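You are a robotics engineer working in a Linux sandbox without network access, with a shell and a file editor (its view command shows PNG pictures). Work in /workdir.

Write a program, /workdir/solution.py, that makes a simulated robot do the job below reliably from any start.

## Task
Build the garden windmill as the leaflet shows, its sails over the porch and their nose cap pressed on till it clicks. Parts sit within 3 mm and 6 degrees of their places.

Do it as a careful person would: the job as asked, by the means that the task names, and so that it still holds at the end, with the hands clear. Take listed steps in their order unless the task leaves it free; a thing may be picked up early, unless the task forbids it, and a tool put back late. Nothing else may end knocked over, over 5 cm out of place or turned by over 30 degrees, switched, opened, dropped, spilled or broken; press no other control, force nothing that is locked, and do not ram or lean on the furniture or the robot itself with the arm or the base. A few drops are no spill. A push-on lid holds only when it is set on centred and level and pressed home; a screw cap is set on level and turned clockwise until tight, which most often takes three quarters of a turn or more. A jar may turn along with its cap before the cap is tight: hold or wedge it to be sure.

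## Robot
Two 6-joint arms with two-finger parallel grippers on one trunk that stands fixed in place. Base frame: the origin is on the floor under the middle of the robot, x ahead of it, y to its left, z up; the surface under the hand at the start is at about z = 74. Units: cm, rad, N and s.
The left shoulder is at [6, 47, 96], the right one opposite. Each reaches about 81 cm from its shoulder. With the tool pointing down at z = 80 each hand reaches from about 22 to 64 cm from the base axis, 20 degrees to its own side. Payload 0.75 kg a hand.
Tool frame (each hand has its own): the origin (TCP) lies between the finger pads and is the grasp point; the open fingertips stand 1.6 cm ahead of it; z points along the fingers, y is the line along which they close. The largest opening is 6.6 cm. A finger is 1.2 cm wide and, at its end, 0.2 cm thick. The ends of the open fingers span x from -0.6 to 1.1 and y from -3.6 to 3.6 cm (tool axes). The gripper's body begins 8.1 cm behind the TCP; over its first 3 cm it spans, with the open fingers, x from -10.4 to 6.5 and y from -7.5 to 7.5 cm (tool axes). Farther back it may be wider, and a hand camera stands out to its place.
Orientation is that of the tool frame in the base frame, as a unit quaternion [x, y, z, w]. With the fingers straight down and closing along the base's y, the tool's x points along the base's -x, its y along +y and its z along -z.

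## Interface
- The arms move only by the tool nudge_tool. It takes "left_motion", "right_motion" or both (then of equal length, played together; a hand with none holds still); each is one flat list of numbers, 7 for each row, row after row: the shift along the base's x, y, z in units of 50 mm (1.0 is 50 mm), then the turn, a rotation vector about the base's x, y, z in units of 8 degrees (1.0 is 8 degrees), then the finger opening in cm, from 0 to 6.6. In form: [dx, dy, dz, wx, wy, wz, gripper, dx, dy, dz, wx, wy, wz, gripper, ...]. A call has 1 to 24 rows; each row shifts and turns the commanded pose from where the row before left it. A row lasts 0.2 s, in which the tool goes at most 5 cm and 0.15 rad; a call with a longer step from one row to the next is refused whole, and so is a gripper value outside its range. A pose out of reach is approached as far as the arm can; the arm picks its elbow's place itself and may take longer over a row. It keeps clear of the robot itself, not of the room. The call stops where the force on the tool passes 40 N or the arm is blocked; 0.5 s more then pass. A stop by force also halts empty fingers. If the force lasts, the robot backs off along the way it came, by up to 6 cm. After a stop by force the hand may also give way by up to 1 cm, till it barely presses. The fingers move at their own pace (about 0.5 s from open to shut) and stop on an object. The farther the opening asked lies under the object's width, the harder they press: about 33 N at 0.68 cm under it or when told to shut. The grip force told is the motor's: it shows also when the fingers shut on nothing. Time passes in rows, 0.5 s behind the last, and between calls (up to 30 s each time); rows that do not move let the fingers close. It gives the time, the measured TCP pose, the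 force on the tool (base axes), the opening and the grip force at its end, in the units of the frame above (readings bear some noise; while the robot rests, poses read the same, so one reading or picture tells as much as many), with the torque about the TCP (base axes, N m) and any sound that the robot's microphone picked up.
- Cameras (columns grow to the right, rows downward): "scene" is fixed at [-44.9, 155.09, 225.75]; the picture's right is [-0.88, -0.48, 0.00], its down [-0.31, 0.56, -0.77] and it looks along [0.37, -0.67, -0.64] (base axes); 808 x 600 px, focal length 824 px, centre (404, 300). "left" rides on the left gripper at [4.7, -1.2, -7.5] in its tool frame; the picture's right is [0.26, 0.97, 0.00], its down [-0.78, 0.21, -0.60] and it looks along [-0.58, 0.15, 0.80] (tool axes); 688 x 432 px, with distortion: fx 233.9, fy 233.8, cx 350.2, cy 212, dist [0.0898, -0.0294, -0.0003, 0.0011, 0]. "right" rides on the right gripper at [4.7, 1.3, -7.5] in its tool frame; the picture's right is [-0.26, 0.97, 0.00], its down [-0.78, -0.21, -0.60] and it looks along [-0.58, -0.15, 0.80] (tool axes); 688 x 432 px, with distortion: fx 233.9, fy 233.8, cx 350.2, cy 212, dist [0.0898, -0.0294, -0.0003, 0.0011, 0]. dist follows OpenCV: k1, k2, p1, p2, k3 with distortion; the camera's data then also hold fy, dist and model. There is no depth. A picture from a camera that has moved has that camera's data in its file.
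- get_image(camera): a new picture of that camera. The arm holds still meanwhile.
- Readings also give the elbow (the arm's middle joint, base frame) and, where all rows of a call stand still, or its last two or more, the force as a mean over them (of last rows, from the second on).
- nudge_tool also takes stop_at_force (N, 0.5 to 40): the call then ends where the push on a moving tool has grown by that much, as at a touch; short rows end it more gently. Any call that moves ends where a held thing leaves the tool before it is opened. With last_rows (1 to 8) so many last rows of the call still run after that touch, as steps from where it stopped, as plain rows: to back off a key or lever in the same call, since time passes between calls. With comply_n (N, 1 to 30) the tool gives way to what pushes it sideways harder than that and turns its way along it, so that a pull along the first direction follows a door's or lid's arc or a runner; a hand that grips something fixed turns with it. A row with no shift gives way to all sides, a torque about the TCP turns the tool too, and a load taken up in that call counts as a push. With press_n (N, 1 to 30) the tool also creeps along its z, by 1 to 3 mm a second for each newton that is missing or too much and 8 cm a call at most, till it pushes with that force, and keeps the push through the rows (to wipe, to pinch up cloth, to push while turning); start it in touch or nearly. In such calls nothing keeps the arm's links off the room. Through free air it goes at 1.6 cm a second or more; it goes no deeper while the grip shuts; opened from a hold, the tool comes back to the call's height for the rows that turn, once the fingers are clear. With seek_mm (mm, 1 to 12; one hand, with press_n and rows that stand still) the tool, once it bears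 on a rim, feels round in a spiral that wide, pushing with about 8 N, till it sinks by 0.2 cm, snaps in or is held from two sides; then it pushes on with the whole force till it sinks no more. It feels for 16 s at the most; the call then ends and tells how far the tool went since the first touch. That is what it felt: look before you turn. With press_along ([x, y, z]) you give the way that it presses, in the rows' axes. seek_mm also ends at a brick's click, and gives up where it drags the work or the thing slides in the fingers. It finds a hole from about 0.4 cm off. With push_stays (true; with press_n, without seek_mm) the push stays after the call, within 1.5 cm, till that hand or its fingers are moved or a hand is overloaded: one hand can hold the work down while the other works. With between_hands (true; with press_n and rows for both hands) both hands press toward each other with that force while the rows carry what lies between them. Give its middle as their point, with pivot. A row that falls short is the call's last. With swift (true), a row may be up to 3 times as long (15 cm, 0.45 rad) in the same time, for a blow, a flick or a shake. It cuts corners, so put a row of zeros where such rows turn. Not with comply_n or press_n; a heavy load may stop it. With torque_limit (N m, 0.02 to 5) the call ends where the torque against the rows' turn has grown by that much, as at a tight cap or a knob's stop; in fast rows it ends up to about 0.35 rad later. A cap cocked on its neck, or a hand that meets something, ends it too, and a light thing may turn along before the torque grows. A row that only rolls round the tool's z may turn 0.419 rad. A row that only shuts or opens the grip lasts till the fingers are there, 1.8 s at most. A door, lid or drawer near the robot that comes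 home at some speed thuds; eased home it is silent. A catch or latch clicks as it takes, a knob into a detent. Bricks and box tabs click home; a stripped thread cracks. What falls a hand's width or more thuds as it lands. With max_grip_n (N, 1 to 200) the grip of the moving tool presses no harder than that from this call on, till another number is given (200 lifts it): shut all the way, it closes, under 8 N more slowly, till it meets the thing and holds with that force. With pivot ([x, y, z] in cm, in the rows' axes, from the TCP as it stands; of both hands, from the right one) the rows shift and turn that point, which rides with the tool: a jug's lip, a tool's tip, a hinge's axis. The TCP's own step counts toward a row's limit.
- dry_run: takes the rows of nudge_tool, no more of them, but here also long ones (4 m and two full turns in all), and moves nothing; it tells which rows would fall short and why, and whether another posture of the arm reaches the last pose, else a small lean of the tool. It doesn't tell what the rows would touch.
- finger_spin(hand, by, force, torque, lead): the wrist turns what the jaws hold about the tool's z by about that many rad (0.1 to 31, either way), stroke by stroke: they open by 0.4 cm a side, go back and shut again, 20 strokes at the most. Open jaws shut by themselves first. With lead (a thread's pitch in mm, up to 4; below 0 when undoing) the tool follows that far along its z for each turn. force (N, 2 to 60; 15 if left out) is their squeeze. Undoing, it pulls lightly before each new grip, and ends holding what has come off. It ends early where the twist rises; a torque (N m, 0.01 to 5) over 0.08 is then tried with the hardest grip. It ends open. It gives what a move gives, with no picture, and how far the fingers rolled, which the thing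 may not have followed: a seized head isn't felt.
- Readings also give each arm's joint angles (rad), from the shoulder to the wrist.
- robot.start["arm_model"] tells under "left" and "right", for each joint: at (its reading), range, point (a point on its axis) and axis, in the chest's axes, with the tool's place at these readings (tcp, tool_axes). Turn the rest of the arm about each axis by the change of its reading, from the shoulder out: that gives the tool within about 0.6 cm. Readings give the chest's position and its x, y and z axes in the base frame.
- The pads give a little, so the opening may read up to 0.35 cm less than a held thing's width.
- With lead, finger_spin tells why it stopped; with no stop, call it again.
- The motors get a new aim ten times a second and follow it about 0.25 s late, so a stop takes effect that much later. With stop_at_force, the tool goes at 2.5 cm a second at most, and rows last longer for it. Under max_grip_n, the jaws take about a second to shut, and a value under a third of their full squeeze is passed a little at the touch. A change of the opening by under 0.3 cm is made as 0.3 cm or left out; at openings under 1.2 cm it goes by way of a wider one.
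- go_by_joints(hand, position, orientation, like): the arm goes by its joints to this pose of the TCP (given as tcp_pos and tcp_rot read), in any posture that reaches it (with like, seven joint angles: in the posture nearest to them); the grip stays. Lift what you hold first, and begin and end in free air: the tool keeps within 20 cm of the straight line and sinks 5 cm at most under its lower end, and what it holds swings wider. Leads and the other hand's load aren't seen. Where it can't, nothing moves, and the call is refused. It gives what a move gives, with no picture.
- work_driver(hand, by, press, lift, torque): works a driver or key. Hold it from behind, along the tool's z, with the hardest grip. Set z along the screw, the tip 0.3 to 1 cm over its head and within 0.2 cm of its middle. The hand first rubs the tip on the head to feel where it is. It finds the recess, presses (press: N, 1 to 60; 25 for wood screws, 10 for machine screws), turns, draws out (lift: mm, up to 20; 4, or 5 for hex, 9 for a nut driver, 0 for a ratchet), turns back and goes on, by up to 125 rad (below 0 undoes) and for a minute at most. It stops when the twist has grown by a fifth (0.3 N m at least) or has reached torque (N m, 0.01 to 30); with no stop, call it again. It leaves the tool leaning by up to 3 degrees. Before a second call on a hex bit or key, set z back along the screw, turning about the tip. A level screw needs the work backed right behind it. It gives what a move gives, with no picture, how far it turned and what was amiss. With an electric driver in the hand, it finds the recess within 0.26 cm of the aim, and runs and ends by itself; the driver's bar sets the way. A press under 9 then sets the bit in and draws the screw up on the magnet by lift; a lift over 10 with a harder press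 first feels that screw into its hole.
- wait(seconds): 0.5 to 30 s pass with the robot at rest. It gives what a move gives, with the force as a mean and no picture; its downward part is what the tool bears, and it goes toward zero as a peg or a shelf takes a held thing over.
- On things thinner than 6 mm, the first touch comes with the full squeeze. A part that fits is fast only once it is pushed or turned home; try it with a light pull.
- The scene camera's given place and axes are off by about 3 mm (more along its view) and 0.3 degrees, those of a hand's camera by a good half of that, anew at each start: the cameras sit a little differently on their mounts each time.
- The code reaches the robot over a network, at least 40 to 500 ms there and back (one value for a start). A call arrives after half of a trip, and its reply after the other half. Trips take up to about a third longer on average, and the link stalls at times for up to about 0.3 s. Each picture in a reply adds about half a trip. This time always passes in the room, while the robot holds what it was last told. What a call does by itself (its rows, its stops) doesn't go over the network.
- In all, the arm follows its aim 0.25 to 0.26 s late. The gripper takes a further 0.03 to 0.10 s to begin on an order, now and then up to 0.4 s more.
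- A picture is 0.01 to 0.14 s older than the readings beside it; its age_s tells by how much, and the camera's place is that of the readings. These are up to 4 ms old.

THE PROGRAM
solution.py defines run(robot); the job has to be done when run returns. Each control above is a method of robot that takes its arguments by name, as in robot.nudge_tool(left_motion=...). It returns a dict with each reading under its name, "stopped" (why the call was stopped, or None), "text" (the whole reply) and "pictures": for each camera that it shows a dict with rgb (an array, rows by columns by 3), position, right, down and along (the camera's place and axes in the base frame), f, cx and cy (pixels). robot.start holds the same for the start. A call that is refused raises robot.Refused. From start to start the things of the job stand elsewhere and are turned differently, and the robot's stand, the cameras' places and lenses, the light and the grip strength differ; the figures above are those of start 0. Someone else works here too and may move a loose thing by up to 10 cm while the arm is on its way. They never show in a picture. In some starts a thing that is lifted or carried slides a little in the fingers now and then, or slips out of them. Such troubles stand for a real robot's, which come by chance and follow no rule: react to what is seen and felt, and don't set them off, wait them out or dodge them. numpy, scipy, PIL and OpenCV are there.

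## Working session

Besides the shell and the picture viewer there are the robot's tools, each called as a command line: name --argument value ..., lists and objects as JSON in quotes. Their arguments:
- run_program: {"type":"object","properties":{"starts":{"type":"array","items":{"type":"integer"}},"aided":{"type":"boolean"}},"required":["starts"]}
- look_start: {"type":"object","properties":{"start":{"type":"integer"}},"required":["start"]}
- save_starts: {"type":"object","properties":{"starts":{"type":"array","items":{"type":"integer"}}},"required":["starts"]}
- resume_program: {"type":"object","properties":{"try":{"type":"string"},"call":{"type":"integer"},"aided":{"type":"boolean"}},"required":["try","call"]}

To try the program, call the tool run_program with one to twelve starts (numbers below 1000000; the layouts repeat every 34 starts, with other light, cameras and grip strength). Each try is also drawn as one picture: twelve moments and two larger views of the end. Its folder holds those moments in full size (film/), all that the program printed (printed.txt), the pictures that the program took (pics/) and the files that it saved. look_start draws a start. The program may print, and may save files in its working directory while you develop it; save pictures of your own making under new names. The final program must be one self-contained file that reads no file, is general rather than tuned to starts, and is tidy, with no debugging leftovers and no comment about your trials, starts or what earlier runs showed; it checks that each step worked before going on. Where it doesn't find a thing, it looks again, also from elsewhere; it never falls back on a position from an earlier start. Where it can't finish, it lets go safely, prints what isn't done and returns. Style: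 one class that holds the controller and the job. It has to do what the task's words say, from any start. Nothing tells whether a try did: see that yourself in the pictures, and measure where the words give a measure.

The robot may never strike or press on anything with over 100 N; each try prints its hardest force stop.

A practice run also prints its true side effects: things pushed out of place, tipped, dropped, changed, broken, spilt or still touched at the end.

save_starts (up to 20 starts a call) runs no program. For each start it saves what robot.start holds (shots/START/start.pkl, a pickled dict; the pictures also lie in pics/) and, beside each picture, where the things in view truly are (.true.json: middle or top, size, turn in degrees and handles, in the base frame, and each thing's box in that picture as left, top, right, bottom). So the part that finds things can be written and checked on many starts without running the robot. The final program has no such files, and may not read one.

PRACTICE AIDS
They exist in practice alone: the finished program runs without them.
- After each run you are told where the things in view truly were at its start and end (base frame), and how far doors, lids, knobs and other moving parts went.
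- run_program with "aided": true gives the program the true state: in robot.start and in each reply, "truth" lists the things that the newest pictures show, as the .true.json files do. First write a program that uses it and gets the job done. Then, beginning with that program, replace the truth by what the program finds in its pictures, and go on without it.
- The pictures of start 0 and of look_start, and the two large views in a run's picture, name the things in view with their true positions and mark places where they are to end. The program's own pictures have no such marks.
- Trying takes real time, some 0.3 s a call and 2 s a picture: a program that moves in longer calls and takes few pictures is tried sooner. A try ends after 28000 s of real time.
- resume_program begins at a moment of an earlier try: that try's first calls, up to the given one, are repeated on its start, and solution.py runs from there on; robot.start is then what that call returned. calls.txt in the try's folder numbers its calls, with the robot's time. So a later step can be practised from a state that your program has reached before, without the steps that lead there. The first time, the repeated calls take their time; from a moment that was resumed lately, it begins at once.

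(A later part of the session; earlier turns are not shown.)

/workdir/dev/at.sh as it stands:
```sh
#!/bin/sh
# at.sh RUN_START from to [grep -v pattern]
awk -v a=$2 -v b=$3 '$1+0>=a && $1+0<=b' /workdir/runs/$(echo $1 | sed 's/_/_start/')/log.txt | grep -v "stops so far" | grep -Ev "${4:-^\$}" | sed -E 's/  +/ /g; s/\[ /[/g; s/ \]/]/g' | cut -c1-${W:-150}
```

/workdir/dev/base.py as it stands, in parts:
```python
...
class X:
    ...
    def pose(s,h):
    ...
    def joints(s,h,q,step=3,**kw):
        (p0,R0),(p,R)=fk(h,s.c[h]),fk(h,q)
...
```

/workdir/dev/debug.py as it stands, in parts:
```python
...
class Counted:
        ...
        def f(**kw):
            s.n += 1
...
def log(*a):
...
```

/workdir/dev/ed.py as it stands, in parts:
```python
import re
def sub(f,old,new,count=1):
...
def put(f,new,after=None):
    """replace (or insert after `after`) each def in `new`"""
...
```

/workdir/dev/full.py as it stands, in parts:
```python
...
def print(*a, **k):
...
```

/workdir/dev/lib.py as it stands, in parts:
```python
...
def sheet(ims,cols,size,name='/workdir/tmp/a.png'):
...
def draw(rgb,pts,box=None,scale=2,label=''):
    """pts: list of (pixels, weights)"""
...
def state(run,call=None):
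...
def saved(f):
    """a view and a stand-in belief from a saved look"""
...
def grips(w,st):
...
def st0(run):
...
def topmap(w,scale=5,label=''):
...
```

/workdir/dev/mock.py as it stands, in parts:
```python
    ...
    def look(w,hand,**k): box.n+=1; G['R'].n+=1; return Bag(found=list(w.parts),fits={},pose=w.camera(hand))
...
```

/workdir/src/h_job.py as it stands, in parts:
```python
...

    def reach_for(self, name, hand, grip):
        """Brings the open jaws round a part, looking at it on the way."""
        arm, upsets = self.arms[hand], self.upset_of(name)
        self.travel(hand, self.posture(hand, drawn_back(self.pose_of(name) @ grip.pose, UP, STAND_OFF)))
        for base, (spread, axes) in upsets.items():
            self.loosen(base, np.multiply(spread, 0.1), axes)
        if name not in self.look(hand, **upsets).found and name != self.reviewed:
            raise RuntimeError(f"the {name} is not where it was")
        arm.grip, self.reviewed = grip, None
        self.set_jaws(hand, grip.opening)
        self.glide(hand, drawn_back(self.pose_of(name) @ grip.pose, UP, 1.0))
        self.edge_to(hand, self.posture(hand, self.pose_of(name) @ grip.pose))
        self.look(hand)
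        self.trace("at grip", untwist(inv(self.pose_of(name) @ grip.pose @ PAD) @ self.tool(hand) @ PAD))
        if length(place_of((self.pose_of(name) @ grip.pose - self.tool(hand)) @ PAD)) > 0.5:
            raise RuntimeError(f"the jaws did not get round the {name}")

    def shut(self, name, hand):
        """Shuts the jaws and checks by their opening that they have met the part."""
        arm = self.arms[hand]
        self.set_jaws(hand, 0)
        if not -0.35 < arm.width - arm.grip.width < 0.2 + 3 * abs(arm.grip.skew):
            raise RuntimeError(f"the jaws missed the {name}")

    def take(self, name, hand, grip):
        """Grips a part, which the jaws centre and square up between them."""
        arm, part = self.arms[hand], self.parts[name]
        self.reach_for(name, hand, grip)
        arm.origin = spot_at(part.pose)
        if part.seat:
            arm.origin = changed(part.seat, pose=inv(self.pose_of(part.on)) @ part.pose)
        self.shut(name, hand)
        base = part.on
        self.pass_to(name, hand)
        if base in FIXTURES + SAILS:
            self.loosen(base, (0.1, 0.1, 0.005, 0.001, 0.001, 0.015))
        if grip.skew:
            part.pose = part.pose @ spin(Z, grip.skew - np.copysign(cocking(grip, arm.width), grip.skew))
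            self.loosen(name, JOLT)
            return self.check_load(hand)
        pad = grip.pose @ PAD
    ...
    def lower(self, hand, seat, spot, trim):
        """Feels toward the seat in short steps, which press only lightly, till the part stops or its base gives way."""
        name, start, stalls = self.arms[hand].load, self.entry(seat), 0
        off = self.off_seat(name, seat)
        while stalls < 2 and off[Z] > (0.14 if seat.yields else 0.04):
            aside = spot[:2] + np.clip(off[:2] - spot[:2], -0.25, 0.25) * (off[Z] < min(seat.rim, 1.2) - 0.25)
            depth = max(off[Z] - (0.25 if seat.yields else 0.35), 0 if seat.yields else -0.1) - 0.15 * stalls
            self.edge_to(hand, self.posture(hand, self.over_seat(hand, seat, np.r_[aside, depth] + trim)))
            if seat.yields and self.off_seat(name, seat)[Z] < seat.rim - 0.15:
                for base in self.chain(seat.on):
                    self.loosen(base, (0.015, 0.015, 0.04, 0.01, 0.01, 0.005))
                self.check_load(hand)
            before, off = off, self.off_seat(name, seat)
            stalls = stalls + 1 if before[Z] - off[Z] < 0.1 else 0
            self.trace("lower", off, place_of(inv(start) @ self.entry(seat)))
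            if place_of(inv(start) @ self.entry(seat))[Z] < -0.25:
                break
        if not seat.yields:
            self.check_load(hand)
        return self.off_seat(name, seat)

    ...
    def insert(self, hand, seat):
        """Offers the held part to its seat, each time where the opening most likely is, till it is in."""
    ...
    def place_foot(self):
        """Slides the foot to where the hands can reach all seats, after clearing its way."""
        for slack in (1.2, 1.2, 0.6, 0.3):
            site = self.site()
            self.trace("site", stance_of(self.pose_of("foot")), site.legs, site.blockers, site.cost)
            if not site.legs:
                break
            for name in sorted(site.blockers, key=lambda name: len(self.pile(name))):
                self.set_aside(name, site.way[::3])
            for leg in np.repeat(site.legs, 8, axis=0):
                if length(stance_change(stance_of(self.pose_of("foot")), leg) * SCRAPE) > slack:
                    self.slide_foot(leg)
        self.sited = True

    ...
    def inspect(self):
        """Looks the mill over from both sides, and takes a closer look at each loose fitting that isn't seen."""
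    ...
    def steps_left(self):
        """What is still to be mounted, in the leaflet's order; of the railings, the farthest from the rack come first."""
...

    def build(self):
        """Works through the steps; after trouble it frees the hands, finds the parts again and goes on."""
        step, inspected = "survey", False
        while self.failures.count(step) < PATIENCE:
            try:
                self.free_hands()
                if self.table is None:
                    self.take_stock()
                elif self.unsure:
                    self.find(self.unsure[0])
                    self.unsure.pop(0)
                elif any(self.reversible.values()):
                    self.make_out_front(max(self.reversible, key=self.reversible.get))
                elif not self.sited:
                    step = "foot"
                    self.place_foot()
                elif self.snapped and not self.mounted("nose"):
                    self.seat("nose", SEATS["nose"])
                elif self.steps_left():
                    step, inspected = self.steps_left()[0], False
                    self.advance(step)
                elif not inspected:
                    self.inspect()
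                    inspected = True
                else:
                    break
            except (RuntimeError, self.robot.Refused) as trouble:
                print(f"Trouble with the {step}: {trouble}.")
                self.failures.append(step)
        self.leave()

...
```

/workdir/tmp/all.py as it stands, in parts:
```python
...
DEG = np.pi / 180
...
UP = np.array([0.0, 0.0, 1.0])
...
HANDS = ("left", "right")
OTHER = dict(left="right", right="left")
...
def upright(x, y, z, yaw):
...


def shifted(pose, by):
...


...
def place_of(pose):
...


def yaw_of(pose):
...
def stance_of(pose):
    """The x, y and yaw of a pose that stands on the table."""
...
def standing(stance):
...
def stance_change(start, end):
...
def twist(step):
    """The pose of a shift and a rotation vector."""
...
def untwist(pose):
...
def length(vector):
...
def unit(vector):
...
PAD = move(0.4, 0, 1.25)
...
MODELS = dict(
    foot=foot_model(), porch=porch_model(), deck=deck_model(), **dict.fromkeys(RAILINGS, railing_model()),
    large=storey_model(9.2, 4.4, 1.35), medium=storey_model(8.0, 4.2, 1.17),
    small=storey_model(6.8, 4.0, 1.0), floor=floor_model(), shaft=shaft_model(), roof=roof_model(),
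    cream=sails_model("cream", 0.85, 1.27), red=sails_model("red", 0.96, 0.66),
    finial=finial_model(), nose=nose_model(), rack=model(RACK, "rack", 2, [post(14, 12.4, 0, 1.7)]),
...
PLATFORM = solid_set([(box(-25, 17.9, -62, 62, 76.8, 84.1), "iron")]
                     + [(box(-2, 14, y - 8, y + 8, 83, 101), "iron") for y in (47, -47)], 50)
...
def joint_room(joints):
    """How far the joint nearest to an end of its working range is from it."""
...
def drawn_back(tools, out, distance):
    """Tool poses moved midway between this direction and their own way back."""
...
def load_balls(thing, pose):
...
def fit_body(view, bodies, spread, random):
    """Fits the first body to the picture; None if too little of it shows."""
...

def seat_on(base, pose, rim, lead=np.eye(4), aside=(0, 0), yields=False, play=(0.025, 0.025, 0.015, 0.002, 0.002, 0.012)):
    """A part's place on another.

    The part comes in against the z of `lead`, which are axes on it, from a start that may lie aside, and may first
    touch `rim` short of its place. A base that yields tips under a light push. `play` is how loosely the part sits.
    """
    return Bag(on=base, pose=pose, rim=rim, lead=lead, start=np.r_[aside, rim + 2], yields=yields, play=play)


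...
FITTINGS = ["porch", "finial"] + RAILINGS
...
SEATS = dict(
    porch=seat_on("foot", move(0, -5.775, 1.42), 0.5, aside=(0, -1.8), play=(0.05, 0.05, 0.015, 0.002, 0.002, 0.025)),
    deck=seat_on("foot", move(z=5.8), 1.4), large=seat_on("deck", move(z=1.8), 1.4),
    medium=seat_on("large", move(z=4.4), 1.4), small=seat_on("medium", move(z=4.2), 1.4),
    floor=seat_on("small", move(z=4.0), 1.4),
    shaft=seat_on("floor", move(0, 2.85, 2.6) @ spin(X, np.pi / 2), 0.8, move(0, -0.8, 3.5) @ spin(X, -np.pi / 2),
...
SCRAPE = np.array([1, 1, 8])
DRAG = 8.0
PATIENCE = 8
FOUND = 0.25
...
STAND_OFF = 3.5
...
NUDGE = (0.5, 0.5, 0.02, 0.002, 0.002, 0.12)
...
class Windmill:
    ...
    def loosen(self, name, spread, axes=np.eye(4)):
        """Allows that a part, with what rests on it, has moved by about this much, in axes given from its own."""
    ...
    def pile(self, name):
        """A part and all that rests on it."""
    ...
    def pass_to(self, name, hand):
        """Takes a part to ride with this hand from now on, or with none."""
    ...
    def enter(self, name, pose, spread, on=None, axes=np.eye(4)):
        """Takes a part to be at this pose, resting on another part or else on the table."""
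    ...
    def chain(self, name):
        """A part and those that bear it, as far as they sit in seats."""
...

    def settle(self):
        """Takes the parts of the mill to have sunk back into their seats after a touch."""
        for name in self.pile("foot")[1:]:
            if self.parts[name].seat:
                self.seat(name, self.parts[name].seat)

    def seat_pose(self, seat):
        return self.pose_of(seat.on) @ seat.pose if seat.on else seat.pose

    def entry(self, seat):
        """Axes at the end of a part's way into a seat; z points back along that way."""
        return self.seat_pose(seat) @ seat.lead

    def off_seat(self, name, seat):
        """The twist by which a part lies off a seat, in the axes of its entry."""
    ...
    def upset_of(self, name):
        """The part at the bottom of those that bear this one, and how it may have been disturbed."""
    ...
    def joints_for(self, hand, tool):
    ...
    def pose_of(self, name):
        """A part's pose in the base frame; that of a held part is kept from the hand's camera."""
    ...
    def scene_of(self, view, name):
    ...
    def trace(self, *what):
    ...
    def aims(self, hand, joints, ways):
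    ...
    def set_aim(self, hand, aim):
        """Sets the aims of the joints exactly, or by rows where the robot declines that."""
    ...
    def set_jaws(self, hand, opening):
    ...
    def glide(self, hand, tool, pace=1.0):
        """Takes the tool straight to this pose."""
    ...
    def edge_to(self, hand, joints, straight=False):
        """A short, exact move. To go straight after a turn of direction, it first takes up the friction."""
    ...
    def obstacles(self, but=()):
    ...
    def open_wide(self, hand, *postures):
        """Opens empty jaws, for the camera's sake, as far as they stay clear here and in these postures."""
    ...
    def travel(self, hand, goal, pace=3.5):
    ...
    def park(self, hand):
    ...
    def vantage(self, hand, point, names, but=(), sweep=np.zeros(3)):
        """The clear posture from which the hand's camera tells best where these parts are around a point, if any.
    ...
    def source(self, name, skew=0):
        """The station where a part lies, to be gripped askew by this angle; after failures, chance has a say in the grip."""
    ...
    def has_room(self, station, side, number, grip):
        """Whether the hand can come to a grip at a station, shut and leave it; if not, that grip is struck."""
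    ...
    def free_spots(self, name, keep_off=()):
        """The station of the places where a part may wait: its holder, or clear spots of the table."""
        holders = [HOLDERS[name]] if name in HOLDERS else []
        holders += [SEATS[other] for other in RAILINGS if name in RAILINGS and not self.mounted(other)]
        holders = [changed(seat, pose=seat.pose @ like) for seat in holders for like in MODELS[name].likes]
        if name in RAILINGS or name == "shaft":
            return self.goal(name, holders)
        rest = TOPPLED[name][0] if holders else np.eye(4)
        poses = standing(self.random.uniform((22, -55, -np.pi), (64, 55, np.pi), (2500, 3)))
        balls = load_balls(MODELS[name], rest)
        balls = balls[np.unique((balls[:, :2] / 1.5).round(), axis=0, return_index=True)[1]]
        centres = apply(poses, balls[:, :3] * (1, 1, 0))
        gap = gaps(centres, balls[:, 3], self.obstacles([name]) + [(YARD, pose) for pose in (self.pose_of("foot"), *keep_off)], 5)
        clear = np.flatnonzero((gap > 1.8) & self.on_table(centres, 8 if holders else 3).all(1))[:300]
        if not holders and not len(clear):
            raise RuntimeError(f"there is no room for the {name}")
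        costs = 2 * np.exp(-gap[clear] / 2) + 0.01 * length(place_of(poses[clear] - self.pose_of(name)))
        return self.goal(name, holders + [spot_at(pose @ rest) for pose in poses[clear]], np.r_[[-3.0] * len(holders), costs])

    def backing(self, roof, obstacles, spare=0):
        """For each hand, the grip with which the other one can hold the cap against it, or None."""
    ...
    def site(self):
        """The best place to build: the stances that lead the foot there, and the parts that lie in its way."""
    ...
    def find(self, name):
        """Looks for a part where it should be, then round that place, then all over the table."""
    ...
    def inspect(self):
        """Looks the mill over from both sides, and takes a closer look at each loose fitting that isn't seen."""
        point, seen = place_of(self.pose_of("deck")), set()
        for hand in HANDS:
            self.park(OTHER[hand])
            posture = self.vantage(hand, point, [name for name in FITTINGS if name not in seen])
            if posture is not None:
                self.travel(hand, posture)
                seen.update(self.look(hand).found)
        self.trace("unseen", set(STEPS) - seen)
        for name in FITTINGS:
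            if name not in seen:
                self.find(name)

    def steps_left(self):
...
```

View /workdir/tmp/a.png

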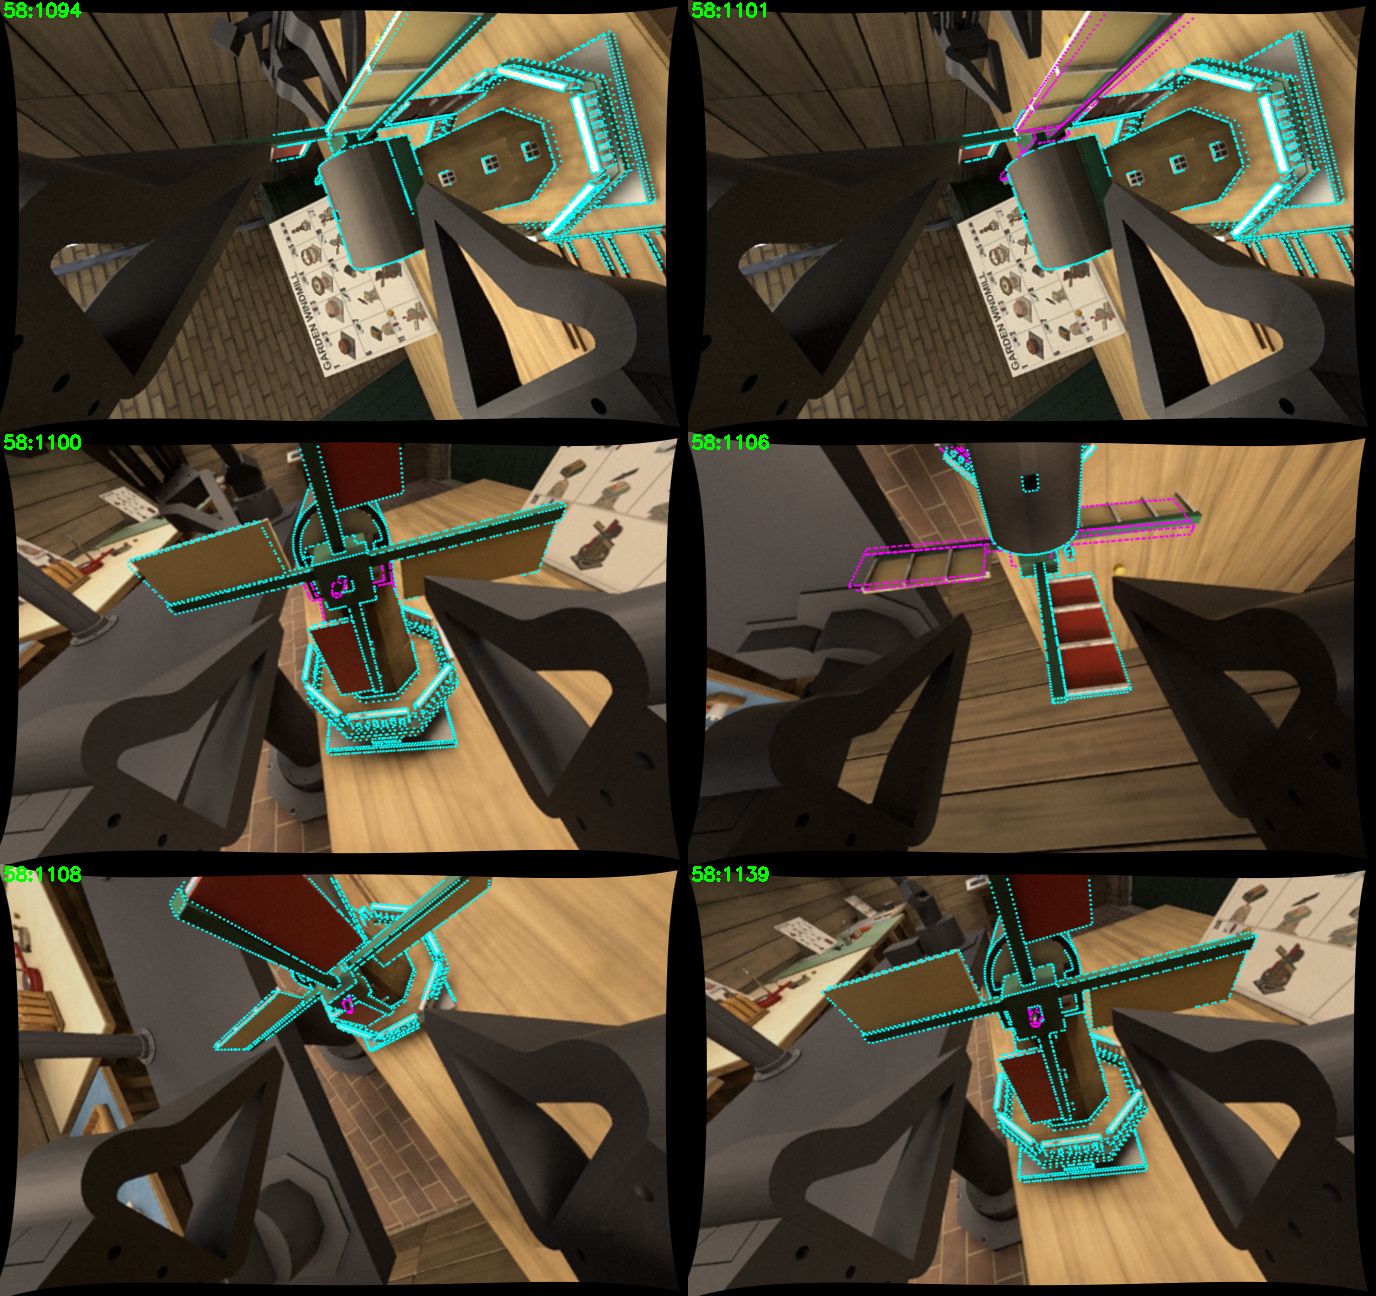

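```bash
cd /workdir && W=160 dev/at.sh 037_54 96 122; W=160 dev/at.sh 037_56 100 124; W=200 dev/at.sh 037_58 25 232 "  look|hover|lower|at grip|held [0-9]"; cat > tmp/c4.py <<'E'
exec(open('/workdir/dev/lib.py').read())
w=state('037_58',173); t=time.time(); site=w.site(); print(site.legs,site.blockers,time.time()-t)
for k in range(4):
    st=w.free_spots('red',site.way[::3]); print(len(st.poses),np.isfinite(st.table).any(2).sum(1))
src=w.source('red'); grips(w,src)
sheet([topmap(st0('037_58')),topmap(w)],2,(750,400))
E
python tmp/c4.py
```

```text
98 look right cre:71 roo:52 foo:1 nos:57
98 left nose True [0.02 0.06 0. 0. -0.01 0.]
101 look right dec:62 rac:43 rai2:42 nos:68 foo:0
101 TROUBLE Trouble with the foot: the foot is not where it was. ['place_foot', 'slide_foot', 'reach_for']
103 look right rac:51 dec:49 rai7:35 rai5:18 foo:3
105 look right dec:60 rac:34 rai2:58 por:24 sma:81 nos:64 foo:1
105 review foot -2
112 cand brick [53. -1.26] -158.54 0.54 0.43 1.00
112 cand brick [52.99 -1.29] 21.86 0.52 0.49 1.00
112 cand brick [53.02 -1.4] 21.39 0.51 0.49 1.00
112 cand brick [52.98 -1.24] -76.40 0.43 0.43 1.00
112 facing foot [0. 17.96 166.14 472.13]
114 facing foot [0. 326.39 290.17 425.64]
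114 ===== site cpu 66
114 site [52.9 -1.28 0.39] [array([30. , -1. , 0.35])] [] 16.24
116 look right dec:58 red:64 lar:76 foo:47
120 look right foo:44 dec:57 red:53
120 at grip [-0.03 -0.04 0.07 -0. 0. 0.]
122 NOTE stopped in row 13 (right hand): the held thing left the tool; the commanded pose is now the measured one
122 TROUBLE Trouble with the foot: the move was cut short (stopped in row 13 (right hand): the held thing left the tool; the commanded pose is now the measured 
103 look right roo:62 foo:55 cre:74 rac:44 rai4:17 nos:56
103 left nose True [0.08 0. -0.01 0. -0.01 0.01]
105 look right dec:63 lar:66 red:61 foo:1
105 TROUBLE Trouble with the foot: the foot is not where it was. ['place_foot', 'slide_foot', 'reach_for']
107 look right dec:62 rai7:55 rac:36 red:64 sma:77 roo:85 por:57 rai5:45 nos:61 foo:0
109 look right dec:64 red:76 foo:1
109 review foot -2
116 cand brick [53.75 -11.07] -80.14 0.38 0.51 1.00
116 cand brick [53.84 -11.06] -79.09 0.37 0.51 1.00
116 cand brick [53.75 -11.01] 99.98 0.38 0.46 1.00
116 cand brick [53.72 -11.13] -68.96 0.31 0.51 1.00
116 facing foot [0. 258.42 221.55 129.26]
116 ===== site cpu 53
116 site [53.72 -11.02 -1.4] [array([39., -7., -0.])] [] 19.08
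118 look right red:70 cre:74 dec:72 foo:54
122 look right foo:47 red:69 cre:64
122 at grip [0.06 -0.03 0.12 0. -0. -0.]
124 slide [53.72 -11.02 -1.4] [-4.91 1.34 0.61] [-4.7 0.83 0.32] 3.38 [-0.13 -0. -0. 0.29]
26 facing deck [211.21 0.]
26 facing floor [0. 159.28]
26 facing large [0. 226.23]
26 facing medium [0. 249.33]
26 facing small [0. 157.41]
26 facing roof [0. 142.4]
26 facing porch [0. 1.24]
26 facing deck [0. 581.43]
26 facing roof [0. 505.05]
26 facing foot [136.67 0. 355.71 371.12]
26 facing large [0. 356.12]
26 facing porch [0. 2.68]
26 facing small [0. 251.93]
26 facing floor [0. 376.82]
26 facing medium [0. 346.76]
29 facing porch [253.1 0.]
29 ===== site cpu 13
29 site [61.74 -12.15 1.84] [array([36., -19., 0.])] ['porch', 'floor', 'roof', 'cream', 'nose'] 32.31
29 plan porch to None skew 0.00 right 0.59 1.85 0.17
54 left porch True [0.04 0.01 0.06 -0.01 0. -0.]
54 plan floor to None skew 0.00 right 0.82 3.70 0.17
77 left floor True [-0.02 0.02 0.02 -0.01 0. 0.01]
77 plan roof to None skew 0.00 right 1.14 5.80 0.34
99 left roof True [0.1 -0.1 0.05 -0.01 0. 0.]
99 plan cream to None skew 0.00 right 0.54 2.80 -0.00
122 left cream True [0.24 0.08 0.02 -0. 0. 0.]
122 plan nose to None skew 0.00 right 0.54 2.00 -0.00
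148 left nose True [0.01 -0.05 -0.05 -0. 0.01 0.]
156 NOTE stopped in row 11 (right hand): the held thing left the tool; the commanded pose is now the measured one
156 TROUBLE Trouble with the foot: the move was cut short (stopped in row 11 (right hand): the held thing left the tool; the commanded pose is now the measured one). ['place_foot', 'slide_foot', 'foll
165 review foot -2
173 cand brick [57.7 -14.] -178.16 0.32 0.47 1.00
173 cand brick [58.2 -13.84] 164.25 0.23 0.47 1.00
173 cand brick [57.71 -13.95] -173.50 0.30 0.46 1.00
173 facing foot [180.45 462.8 213.81 0.]
173 ===== site cpu 42
173 site [57.76 -13.83 1.56] [array([36., -19., 0.])] ['red'] 21.40
173 TROUBLE Trouble with the foot: no hand can take the red away. ['place_foot', 'set_aside']
173 ===== site cpu 59
173 site [57.76 -13.83 1.56] [array([36., -19., 0.])] ['red'] 21.40
173 TROUBLE Trouble with the foot: no hand can take the red away. ['place_foot', 'set_aside']
173 ===== site cpu 77
173 site [57.76 -13.83 1.56] [array([36., -19., 0.])] ['red'] 21.40
173 TROUBLE Trouble with the foot: no hand can take the red away. ['place_foot', 'set_aside']
173 ===== site cpu 96
173 site [57.76 -13.83 1.56] [array([36., -19., 0.])] ['red'] 21.40
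173 TROUBLE Trouble with the foot: no hand can take the red away. ['place_foot', 'set_aside']
173 ===== site cpu 116
173 site [57.76 -13.83 1.56] [array([36., -19., 0.])] ['red'] 21.40
173 TROUBLE Trouble with the foot: no hand can take the red away. ['place_foot', 'set_aside']
173 ===== site cpu 134
173 site [57.76 -13.83 1.56] [array([36., -19., 0.])] ['red'] 21.40
173 plan red to None skew 0.00 right 2.15 2.80 -0.34
195 left red True [0.09 -0.03 0. -0. -0. 0.]
204 NOTE stopped in row 9 (right hand): the held thing left the tool; the commanded pose is now the measured one
204 TROUBLE Trouble with the foot: the move was cut short (stopped in row 9 (right hand): the held thing left the tool; the commanded pose is now the measured one). ['place_foot', 'slide_foot', 'follo
212 review foot -2
219 cand brick [51.58 -16.38] 163.49 0.31 0.45 1.00
219 cand brick [51.28 -16.49] 172.52 0.27 0.45 1.00
219 facing foot [247.46 359.29 0. 18.74]
221 facing foot [403.09 0. 17.47 179.67]
223 facing foot [0. 79.91 278.2 818.39]
223 ===== site cpu 155
223 site [51.55 -16.5 1.22] [array([36., -19., 0.])] [] 18.88
231 slide [51.55 -16.5 1.22] [-7.78 -1.25 -0.76] [-7.56 -1.84 -0.59] 3.20 [-0.07 0. 0. -0.19]
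[array([ 36., -19.,   0.])] ['red'] 13.437517166137695
90 [89  1]
118 [117   3]
125 [125   2]
108 [108   0]
0 [ 66.05 -35.97  74.  ] [] [(2.8, 10), (2.8, 20), (2.8, 30), (2.8, 40), (2.8, -20), (2.8, -30), (2.8, -40), (2.8, -50), (2.8, 10), (2.8, 20), (2.8, 30), (2.8, -10)]
1 [ 66.05 -35.97  74.  ] [] [(2.8, -20), (2.8, -30), (2.8, -40), (2.8, -50), (2.8, 10), (2.8, 20), (2.8, 30), (2.8, 40), (2.8, -10), (2.8, -20), (2.8, 10), (2.8, 20)]
```

View /workdir/tmp/a.png

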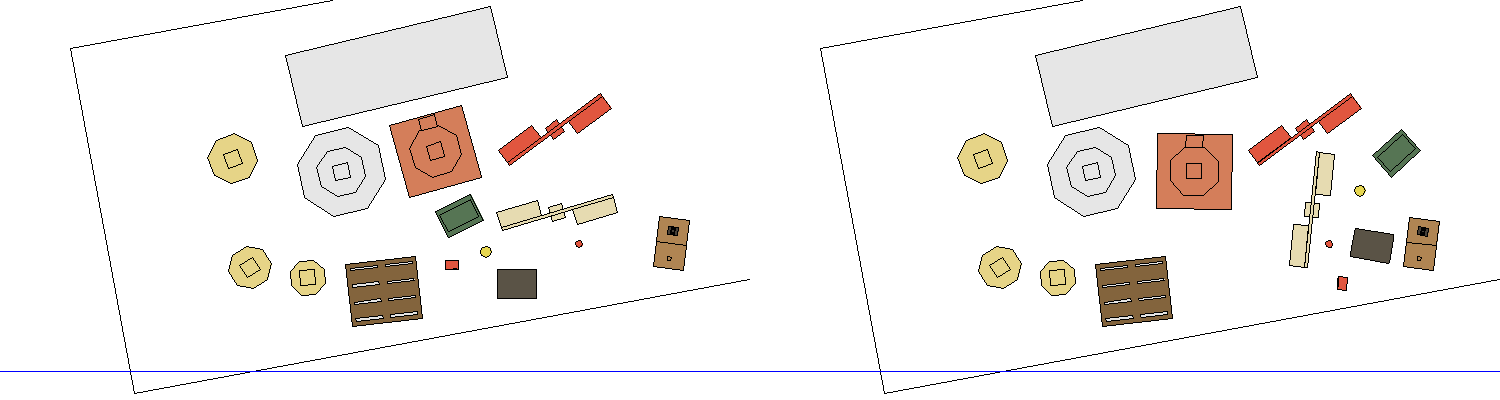

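```bash
cd /workdir && cp -r src tmp/src_037b && cat > tmp/e1.py <<'E'
import sys; sys.path.insert(0,'/workdir/dev')
from ed import *
put('h_job','''
    def reach_for(self, name, hand, grip):
        """Brings the open jaws round a part, looking at it on the way."""
        arm, upsets, miss = self.arms[hand], self.upset_of(name), np.zeros(3)
        self.travel(hand, self.posture(hand, drawn_back(self.pose_of(name) @ grip.pose, UP, STAND_OFF)))
        for base, (spread, axes) in upsets.items():
            self.loosen(base, np.multiply(spread, 0.1), axes)
        if not {self.reviewed, *self.look(hand, **upsets).found} & set(self.chain(name)):
            raise RuntimeError(f"the {name} is not where it was")
        arm.grip, self.reviewed = grip, None
        self.set_jaws(hand, grip.opening)
        self.glide(hand, drawn_back(self.pose_of(name) @ grip.pose, UP, 1.0))
        for allowed in (0.3, 0.5):
            self.edge_to(hand, self.posture(hand, shifted(self.pose_of(name) @ grip.pose, np.clip(0.6 * miss, -0.4, 0.4))))
            self.look(hand)
            self.trace("at grip", untwist(inv(self.pose_of(name) @ grip.pose @ PAD) @ self.tool(hand) @ PAD))
            miss = place_of((self.pose_of(name) @ grip.pose - self.tool(hand)) @ PAD)
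            if length(miss) < allowed:
                return
        raise RuntimeError(f"the jaws did not get round the {name}")

    def relax(self, hand):
        """Takes the strain off an arm where it stands."""
        self.arms[hand].push[:] = 0
        self.set_aim(hand, self.aims(hand, self.arms[hand].joints, 0))

    def let_go(self, hand, out):
        """Opens the jaws and draws them back, as nearly by this direction as the arm's reach allows."""
        arm = self.arms[hand]
        if arm.load:
            self.pass_to(arm.load, None)
        self.relax(hand)
        self.set_jaws(hand, arm.grip.opening)
        arm.grip, tool = None, self.tool(hand)
        ends = np.array([drawn_back(tool, way, share * STAND_OFF) for share in (1, 0.5) for way in (out, UP)])
        self.glide(hand, ends[np.argmax(joint_room(self.joints_for(hand, ends)) > -0.1)])
        self.open_wide(hand)

    def sits(self, name, seat):
        off = self.off_seat(name, seat)
        if seat is SEATS["nose"]:
            return self.snapped
        return not seat.on or length(off[:3] * (0.5, 0.5, 1)) < 0.25 and length(off[3:5 if name == "finial" else 6]) < 5 * DEG

    def slide_foot(self, there):
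        """Drags the foot by its peg toward a stance, as far as one grip allows. It is too heavy to lift."""
        way = drag_way(stance_of(self.pose_of("foot")), there)
        station = self.station("foot", standing(way))
        while True:
            counts = np.isfinite(station.table).cumprod(1).sum(1)
            costs = np.where(np.isfinite(station.table), station.table, 0).max(1) - counts
            side, number = divmod(costs.argmin(), costs.shape[1])
            if counts[side, number] < 2:
                raise RuntimeError("no hand can slide the foot")
            if all(self.has_room(station, side, k, number) for k in range(counts[side, number])):
                break
        hand, grip = HANDS[side], station.thing.grips[number]
        self.park(OTHER[hand])
        self.unsure.append("foot")
        self.reach_for("foot", hand, grip)
        self.shut("foot", hand)
        self.trace("slide", way[0], there, counts[side, number], hand, grip.pose[Z, X])
        for step, tool in zip(np.diff(way, axis=0), station.tools[1:counts[side, number], number]):
            self.arms[hand].push[[0, 1, 5]] = DRAG * unit(step * SCRAPE) * SCRAPE
            held = inv(self.tool(hand)) @ self.pose_of("foot")
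            self.glide(hand, tool, 1.2)
            self.relax(hand)
            self.enter("foot", standing(stance_of(self.tool(hand) @ held)), np.multiply(NUDGE, 0.4))
            if "foot" not in self.look(hand, **self.upset_of("foot")).found:
                raise RuntimeError("the foot has not followed the hand")
            slip = untwist(inv(self.pose_of("foot") @ grip.pose @ PAD) @ self.tool(hand) @ PAD)
            self.trace("slid", step, step[:2] @ tool[:2, :2], stance_of(self.pose_of("foot")), slip, self.arms[hand].width)
            if length(slip * (1, 1, 1, 3, 3, 3)) > 0.65:
                break
        self.let_go(hand, UP)
        self.unsure.remove("foot")

    def true_up(self):
        """Moves the cap back over the foot's middle, from where the pushing has left it in the play of the joints."""
        plan = min(filter(None, self.backing(self.pose_of("roof"), self.obstacles())), key=lambda plan: plan.cost, default=None)
        if not plan:
            return
        hand, eye = plan.hand, OTHER[plan.hand]
        self.park(eye)
        self.reach_for("roof", hand, plan.grip)
        self.shut("roof", hand)
        posture = self.vantage(eye, place_of(self.pose_of("small")), ["foot", "floor", "red"])
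        if posture is not None:
            self.travel(eye, posture)
        for _ in range(4):
            self.settle()
            seen = {name for side in HANDS for name in self.look(side).found}
            foot = self.pose_of("foot")
            cap, hub = (place_of(inv(foot) @ self.pose_of(name)) for name in ("floor", "red"))
            lean = upright(cap[X], cap[Y], 0, np.arctan2(hub[X] - cap[X], cap[Y] - hub[Y]))
            self.trace("lean", cap, hub, yaw_of(inv(foot) @ self.pose_of("floor")) / DEG)
            if max(length(cap[:2]), abs(hub[X])) < 0.1 or not {"foot", "red"} <= seen:
                break
            self.edge_to(hand, self.posture(hand, foot @ inv(foot @ lean) @ self.tool(hand)), True)
        self.let_go(hand, UP)
''',after=None)
E
python - <<'E'
import re
s=open('/workdir/tmp/e1.py').read()
exec(s)
E
cat > tmp/e2.py <<'E'
import sys; sys.path.insert(0,'/workdir/dev')
from ed import *
put('c_arm','''
def drag_way(here, there):
    """The first few stances by which the foot is dragged toward another.

    In a turn on the spot its friction would twist the jaws open, so it is kept sliding to and fro while it turns.
    """
    change = stance_change(here, there)
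    count = int(max(length(change[:2]) / 3.5, abs(change[2]) / 0.13)) + 1
    sway = np.sqrt(max(0, (18 * change[2]) ** 2 - length(change[:2]) ** 2)) / count / 2
    shares, sides = (np.arange(count) + 0.5) / count, (-1.0) ** np.arange(count)
    between = np.outer(shares, change) + np.outer(sides, sway * unit(np.cross(change + 0.01, UP)))
    return here + np.vstack([0 * change, between, change])[:8]
''',after='drawn_back')
put('e_belief','''
    def settle(self):
        """Takes the parts of the mill to have sunk back into their seats after a touch, where their play lets them lie."""
        seats = {name: self.parts[name].seat for name in self.pile("foot") if self.parts[name].seat}
        offs = [self.off_seat(name, seat) * (1, 1, 0, 0, 0, 1) for name, seat in seats.items()]
        for (name, seat), off in zip(seats.items(), offs):
            self.seat(name, seat)
            self.parts[name].pose = self.entry(seat) @ twist(np.clip(off / seat.play, -1.5, 1.5) * seat.play) @ inv(seat.lead)

    def seat(self, name, seat):
        """Takes a part to sit in a seat, as loosely as that lets it."""
        self.enter(name, self.seat_pose(seat), seat.play, seat.on, seat.lead)
        self.parts[name].seat = seat
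''')
sub('e_belief','play=(0.025, 0.025, 0.015, 0.002, 0.002, 0.012)):','play=(0.03, 0.03, 0.015, 0.002, 0.002, 0.016)):')
sub('e_belief','PATIENCE = 8','PATIENCE = 12')
sub('h_job','(0.015, 0.015, 0.04, 0.01, 0.01, 0.005)','(0.02, 0.02, 0.04, 0.01, 0.01, 0.007)')
sub('h_job','np.repeat(site.legs, 8, axis=0)','np.repeat(site.legs, 10, axis=0)')
sub('h_job','''        step, inspected = "survey", False
''','''        step, checks = "survey", []
''')
sub('h_job','''                    step, inspected = self.steps_left()[0], False
''','''                    step, checks = self.steps_left()[0], [self.true_up, self.inspect]
''')
sub('h_job','''                elif not inspected:
                    self.inspect()
                    inspected = True
''','''                elif checks:
                    checks.pop(0)()
''')
sub('g_plan','''        poses = standing(self.random.uniform((22, -55, -np.pi), (64, 55, np.pi), (2500, 3)))
        balls = load_balls(MODELS[name], rest)
''','''        stances = self.random.uniform((22, -60, -np.pi), (68, 60, np.pi), (12000, 3))
        poses, balls = standing(stances), load_balls(MODELS[name], rest)
''')
sub('g_plan','''.all(1))[:300]
''','''.all(1))
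        clear = np.sort(clear[np.unique(stances[clear] // (4, 4, 1.6), axis=0, return_index=True)[1]])[:300]
''')
E
python tmp/e2.py; grep -n "self.seat(" src/*; grep -n "    def " src/h_job.py; cat dev/mock.py; cat dev/mockall.sh
```

```text
src/e_belief.py:154:            self.seat(name, seat)
src/e_belief.py:436:                self.seat(other, seat)
src/h_job.py:477:                    self.seat("nose", SEATS["nose"])
4:    def survey(self):
17:    def take_stock(self):
28:    def nearer_hand(self, point):
34:    def look_around(self, point, axis=UP, distance=28):
47:    def make_out_front(self, name):
58:    def review(self, name):
71:    def find(self, name):
87:    def holds(self, hand):
90:    def check_load(self, hand):
106:    def reach_for(self, name, hand, grip):
126:    def relax(self, hand):
131:    def shut(self, name, hand):
138:    def take(self, name, hand, grip):
161:    def over_seat(self, hand, seat, offset):
165:    def watch(self, hand, seat):
177:    def hover(self, hand, seat, spot, trim):
192:    def lower(self, hand, seat, spot, trim):
213:    def hold_serves(self, hand, seat):
219:    def insert(self, hand, seat):
243:    def press_home(self, hand):
272:    def let_go(self, hand, out):
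284:    def confirm(self, hand, name, seat):
296:    def sits(self, name, seat):
302:    def deliver(self, hand, seat):
321:    def carry(self, name, stations):
340:    def set_aside(self, name, keep_off=()):
346:    def advance(self, name):
356:    def slide_foot(self, there):
389:    def true_up(self):
413:    def place_foot(self):
429:    def free_hands(self):
438:    def inspect(self):
452:    def steps_left(self):
460:    def build(self):
490:    def leave(self):
"""mock.py LAYOUT... : runs solution.py's run() on a kinematic stand-in, no vision, no physics"""
import os; os.environ.setdefault('OPENBLAS_NUM_THREADS','1')
import sys,pickle,glob,time
L=pickle.load(open('/workdir/tmp/layouts.pkl','rb'))
def go(s):
    d='/workdir/runs/mock_start%d'%s; os.makedirs(d,exist_ok=True); os.chdir(d)
    for f in glob.glob('*'): os.remove(f)
    G={}; exec(compile(open('/workdir/solution.py').read(),'/workdir/solution.py','exec'),G); globals().update({k:v for k,v in G.items() if k not in('L','go','print')})
    W=G['Windmill']; start=pickle.load(open(f'/workdir/shots/{s}/start.pkl','rb')); box=Bag(grip=None,n=0,seat=None)
    class Robot:
        class Refused(Exception): pass
        def __init__(r):
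            r.start=start; r.q={h:np.delete(start['arm_model'][h]['at'],2)*JOINT_SIGNS[h] for h in HANDS}; r.aim=dict(r.q); r.w=dict.fromkeys(HANDS,6.6)
        def to(r,h,aim):
            r.aim[h]=aim
            for _ in range(4): q=r.q[h]; r.q[h]=np.clip(q,aim-(box.w.aims(h,q,1)-q),aim-(box.w.aims(h,q,-1)-q))
        def reply(r):
            box.n+=1; o=dict(stopped=None,text='click' if length(box.w.arms['left'].push[:3])>15 else 'time')
            for h in HANDS: o.update({h+'_joint angles':np.insert(r.q[h]*JOINT_SIGNS[h],2,0),h+'_tcp_pos':place_of(SHOULDERS[h]@joint_frames(r.q[h])[-1]),h+'_grip_width':r.w[h],h+'_wrist_force':[0]*3,h+'_moment':[0]*3})
            return o
        def nudge_tool(r,**k):
            for h in HANDS:
                rows=np.reshape(k.get(h+'_motion',[]),(-1,7)); assert len(rows)<=24
                for row in rows:
                    assert length(row[:3])<=1 and length(row[3:6])*8*DEG<=.15 and 0<=row[6]<=6.6,row
                    p=joint_frames(r.aim[h])[-1]; p[:3,3]+=row[:3]*5; p[:3,:3]=Rotation.from_rotvec(row[3:6]*8*DEG).as_matrix()@p[:3,:3]
                    r.to(h,solve_joints(p)); r.w[h]=row[6] or (r.w[h] if box.w.arms[h].load else box.grip.width-.1)
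            return r.reply()
        def go_by_joints(r,hand,like,**k):
            q0=r.q[hand]; r.to(hand,np.delete(like,2)*JOINT_SIGNS[hand]); w=box.w
            if box.seat:
                z0,z1=[(inv(w.entry(box.seat))@w.tool(hand,q)@w.hold(hand)@box.seat.lead)[Z,3] for q in (q0,r.q[hand])]
                if z1<0: r.q[hand]=q0+(r.q[hand]-q0)*max(z0,0)/(max(z0,0)-z1)
            return r.reply()
        def wait(r,**k): return r.reply()
    def take_stock(w):
        box.w=w; P,w.table=L[s]
        for n,(p,on) in P.items(): w.enter(n,p,[.05]*3+[.005]*3); w.parts[n].on=on
        if 'nose' not in P: w.enter('nose',upright(30,-30,TABLE,0),[.05]*6)
        for n in RAILINGS+['shaft']: w.parts[n].seat=HOLDERS[n]
        for h in HANDS: w.arms[h].view=develop(start['pictures'][h]); w.arms[h].view.hand=h
    def look(w,hand,**k): box.n+=1; G['R'].n+=1; return Bag(found=list(w.parts),fits={},pose=w.camera(hand))
    reach=W.reach_for
    def reach_for(w,name,hand,grip,*a): box.grip=grip; return reach(w,name,hand,grip,*a)
    low=W.lower
    def lower(w,hand,seat,*a):
        box.seat=seat
        try: return low(w,hand,seat,*a)
        finally: box.seat=None
    W.lower=lower
    W.take_stock,W.look,W.reach_for=take_stock,look,reach_for
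    import io,contextlib
    t=time.time()
    with contextlib.redirect_stdout(io.StringIO()): G['run'](Robot())
    pass; text=open('log.txt').read()
    print(s,'calls',box.n,'%.0fs'%(time.time()-t),'carries',text.count(' plan '),'slides',text.count(' slide '),'missing',[n for n in STEPS if not box.w.mounted(n)][-4:],[l[:170] for l in text.split('\n') if 'FAIL' in l or 'TROUBLE' in l or 'Error' in l][:2],text.count('TROUBLE'),flush=True)
for s in sys.argv[1:]: go(int(s))
#!/bin/sh
# mockall.sh [layouts]: two at a time
cd /workdir; [ $# = 0 ] && set -- $(seq 0 33)
echo "$@" | tr ' ' '\n' | xargs -P 2 -n 1 timeout 900 python dev/mock.py 2>&1 | grep -v '\^\^' | cut -c1-420 > tmp/mock.txt; sort -n tmp/mock.txt
```

```bash
cd /workdir && python - <<'E'
import sys; sys.path.insert(0,'/workdir/dev')
from ed import *
sub('h_job','''        for name in FITTINGS:
            if name not in seen:
                self.find(name)
''','''        self.unsure += [name for name in FITTINGS if name not in seen]
''')
sub('h_job',"and takes a closer look at each loose fitting that isn't seen","and marks each loose fitting that isn't seen for a closer look")
E
cat > tmp/c5.py <<'E'
exec(open('/workdir/dev/lib.py').read())
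import re
ims=[]
for s in range(48,60):
    L=open(f'/workdir/runs/037_start{s}/log.txt').read().split('\n'); on=False; calls=[]
    for l in L:
        if '===== shaft' in l: on=True
        if on and ' held ' in l: break
        if on and ' look ' in l and 'sha:' in l: calls.append(int(l.split()[0]))
    out=[]
    for c in calls[:7]:
        w,v=saved(f'037_{s}_{c}'); b=w.scene_of(v,'shaft'); S=np.diag(np.square([.1,.1,.05,.01,.01,.02]))
        q=[(lambda f:round(f.quality*100) if f else None)(fit_body(v,b+e,S,w.random)) for e in ([],[(PLATFORM,inv(v.pose))])]
        out.append((c,*q))
    print(s,out)
E
python tmp/c5.py
```

```text
48 [(655, 32, 32), (659, 31, 30), (662, 34, 35)]
49 [(824, 33, 33), (828, 26, 26), (831, 29, 29)]
50 [(1094, 36, 36), (1098, 29, 27), (1101, 32, 33)]
51 [(776, 21, 23), (778, 36, 35), (780, 43, 42), (782, 25, 24), (786, 24, 24), (789, 24, 24)]
52 [(772, 25, 24), (774, 47, 48), (777, 43, 43), (780, 46, 47), (784, 45, 45), (787, 40, 39)]
53 []
54 [(844, 20, 20), (846, 33, 35), (848, 22, 21), (850, 46, 45), (852, 22, 22), (856, 25, 25), (859, 23, 23)]
55 [(775, 25, 25), (779, 26, 26), (782, 26, 27)]
56 [(788, 28, 27), (792, 25, 25), (795, 31, 32)]
57 [(885, 31, 30), (887, 20, 28), (889, 20, 26), (892, 51, 50), (894, 28, 28), (928, 19, 27), (931, 35, 35)]
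58 [(844, 21, 20), (847, 51, 50), (849, 31, 31), (851, 25, 24), (855, 21, 22), (858, 37, 39)]
59 [(765, 28, 29), (767, 47, 46), (770, 35, 36), (772, 27, 27), (776, 23, 22), (779, 32, 31)]
```

```bash
cd /workdir && cat > tmp/c6.py <<'E'
exec(open('/workdir/dev/lib.py').read())
ims=[]
for f in '51_776 51_786 52_772 54_844 54_856 55_775 58_844 59_776 57_885 57_887'.split():
    w,v=saved('037_'+f); b=w.scene_of(v,'shaft'); S=np.diag(np.square([.1,.1,.05,.01,.01,.02]))
    fit=fit_body(v,b+[(PLATFORM,inv(v.pose))],S,w.random); c=fit.edges.pixels.mean(0).astype(int); r=55
    box=np.r_[np.maximum(c-r,0),c+r]
    ims+= [draw(v.rgb,[],box,3,f), draw(v.rgb,[(fit.edges.pixels,fit.weights)],box,3,'%.2f'%fit.quality)]
sheet(ims,4,(330,330))
E
python tmp/c6.py
```

```text
(no output)
```

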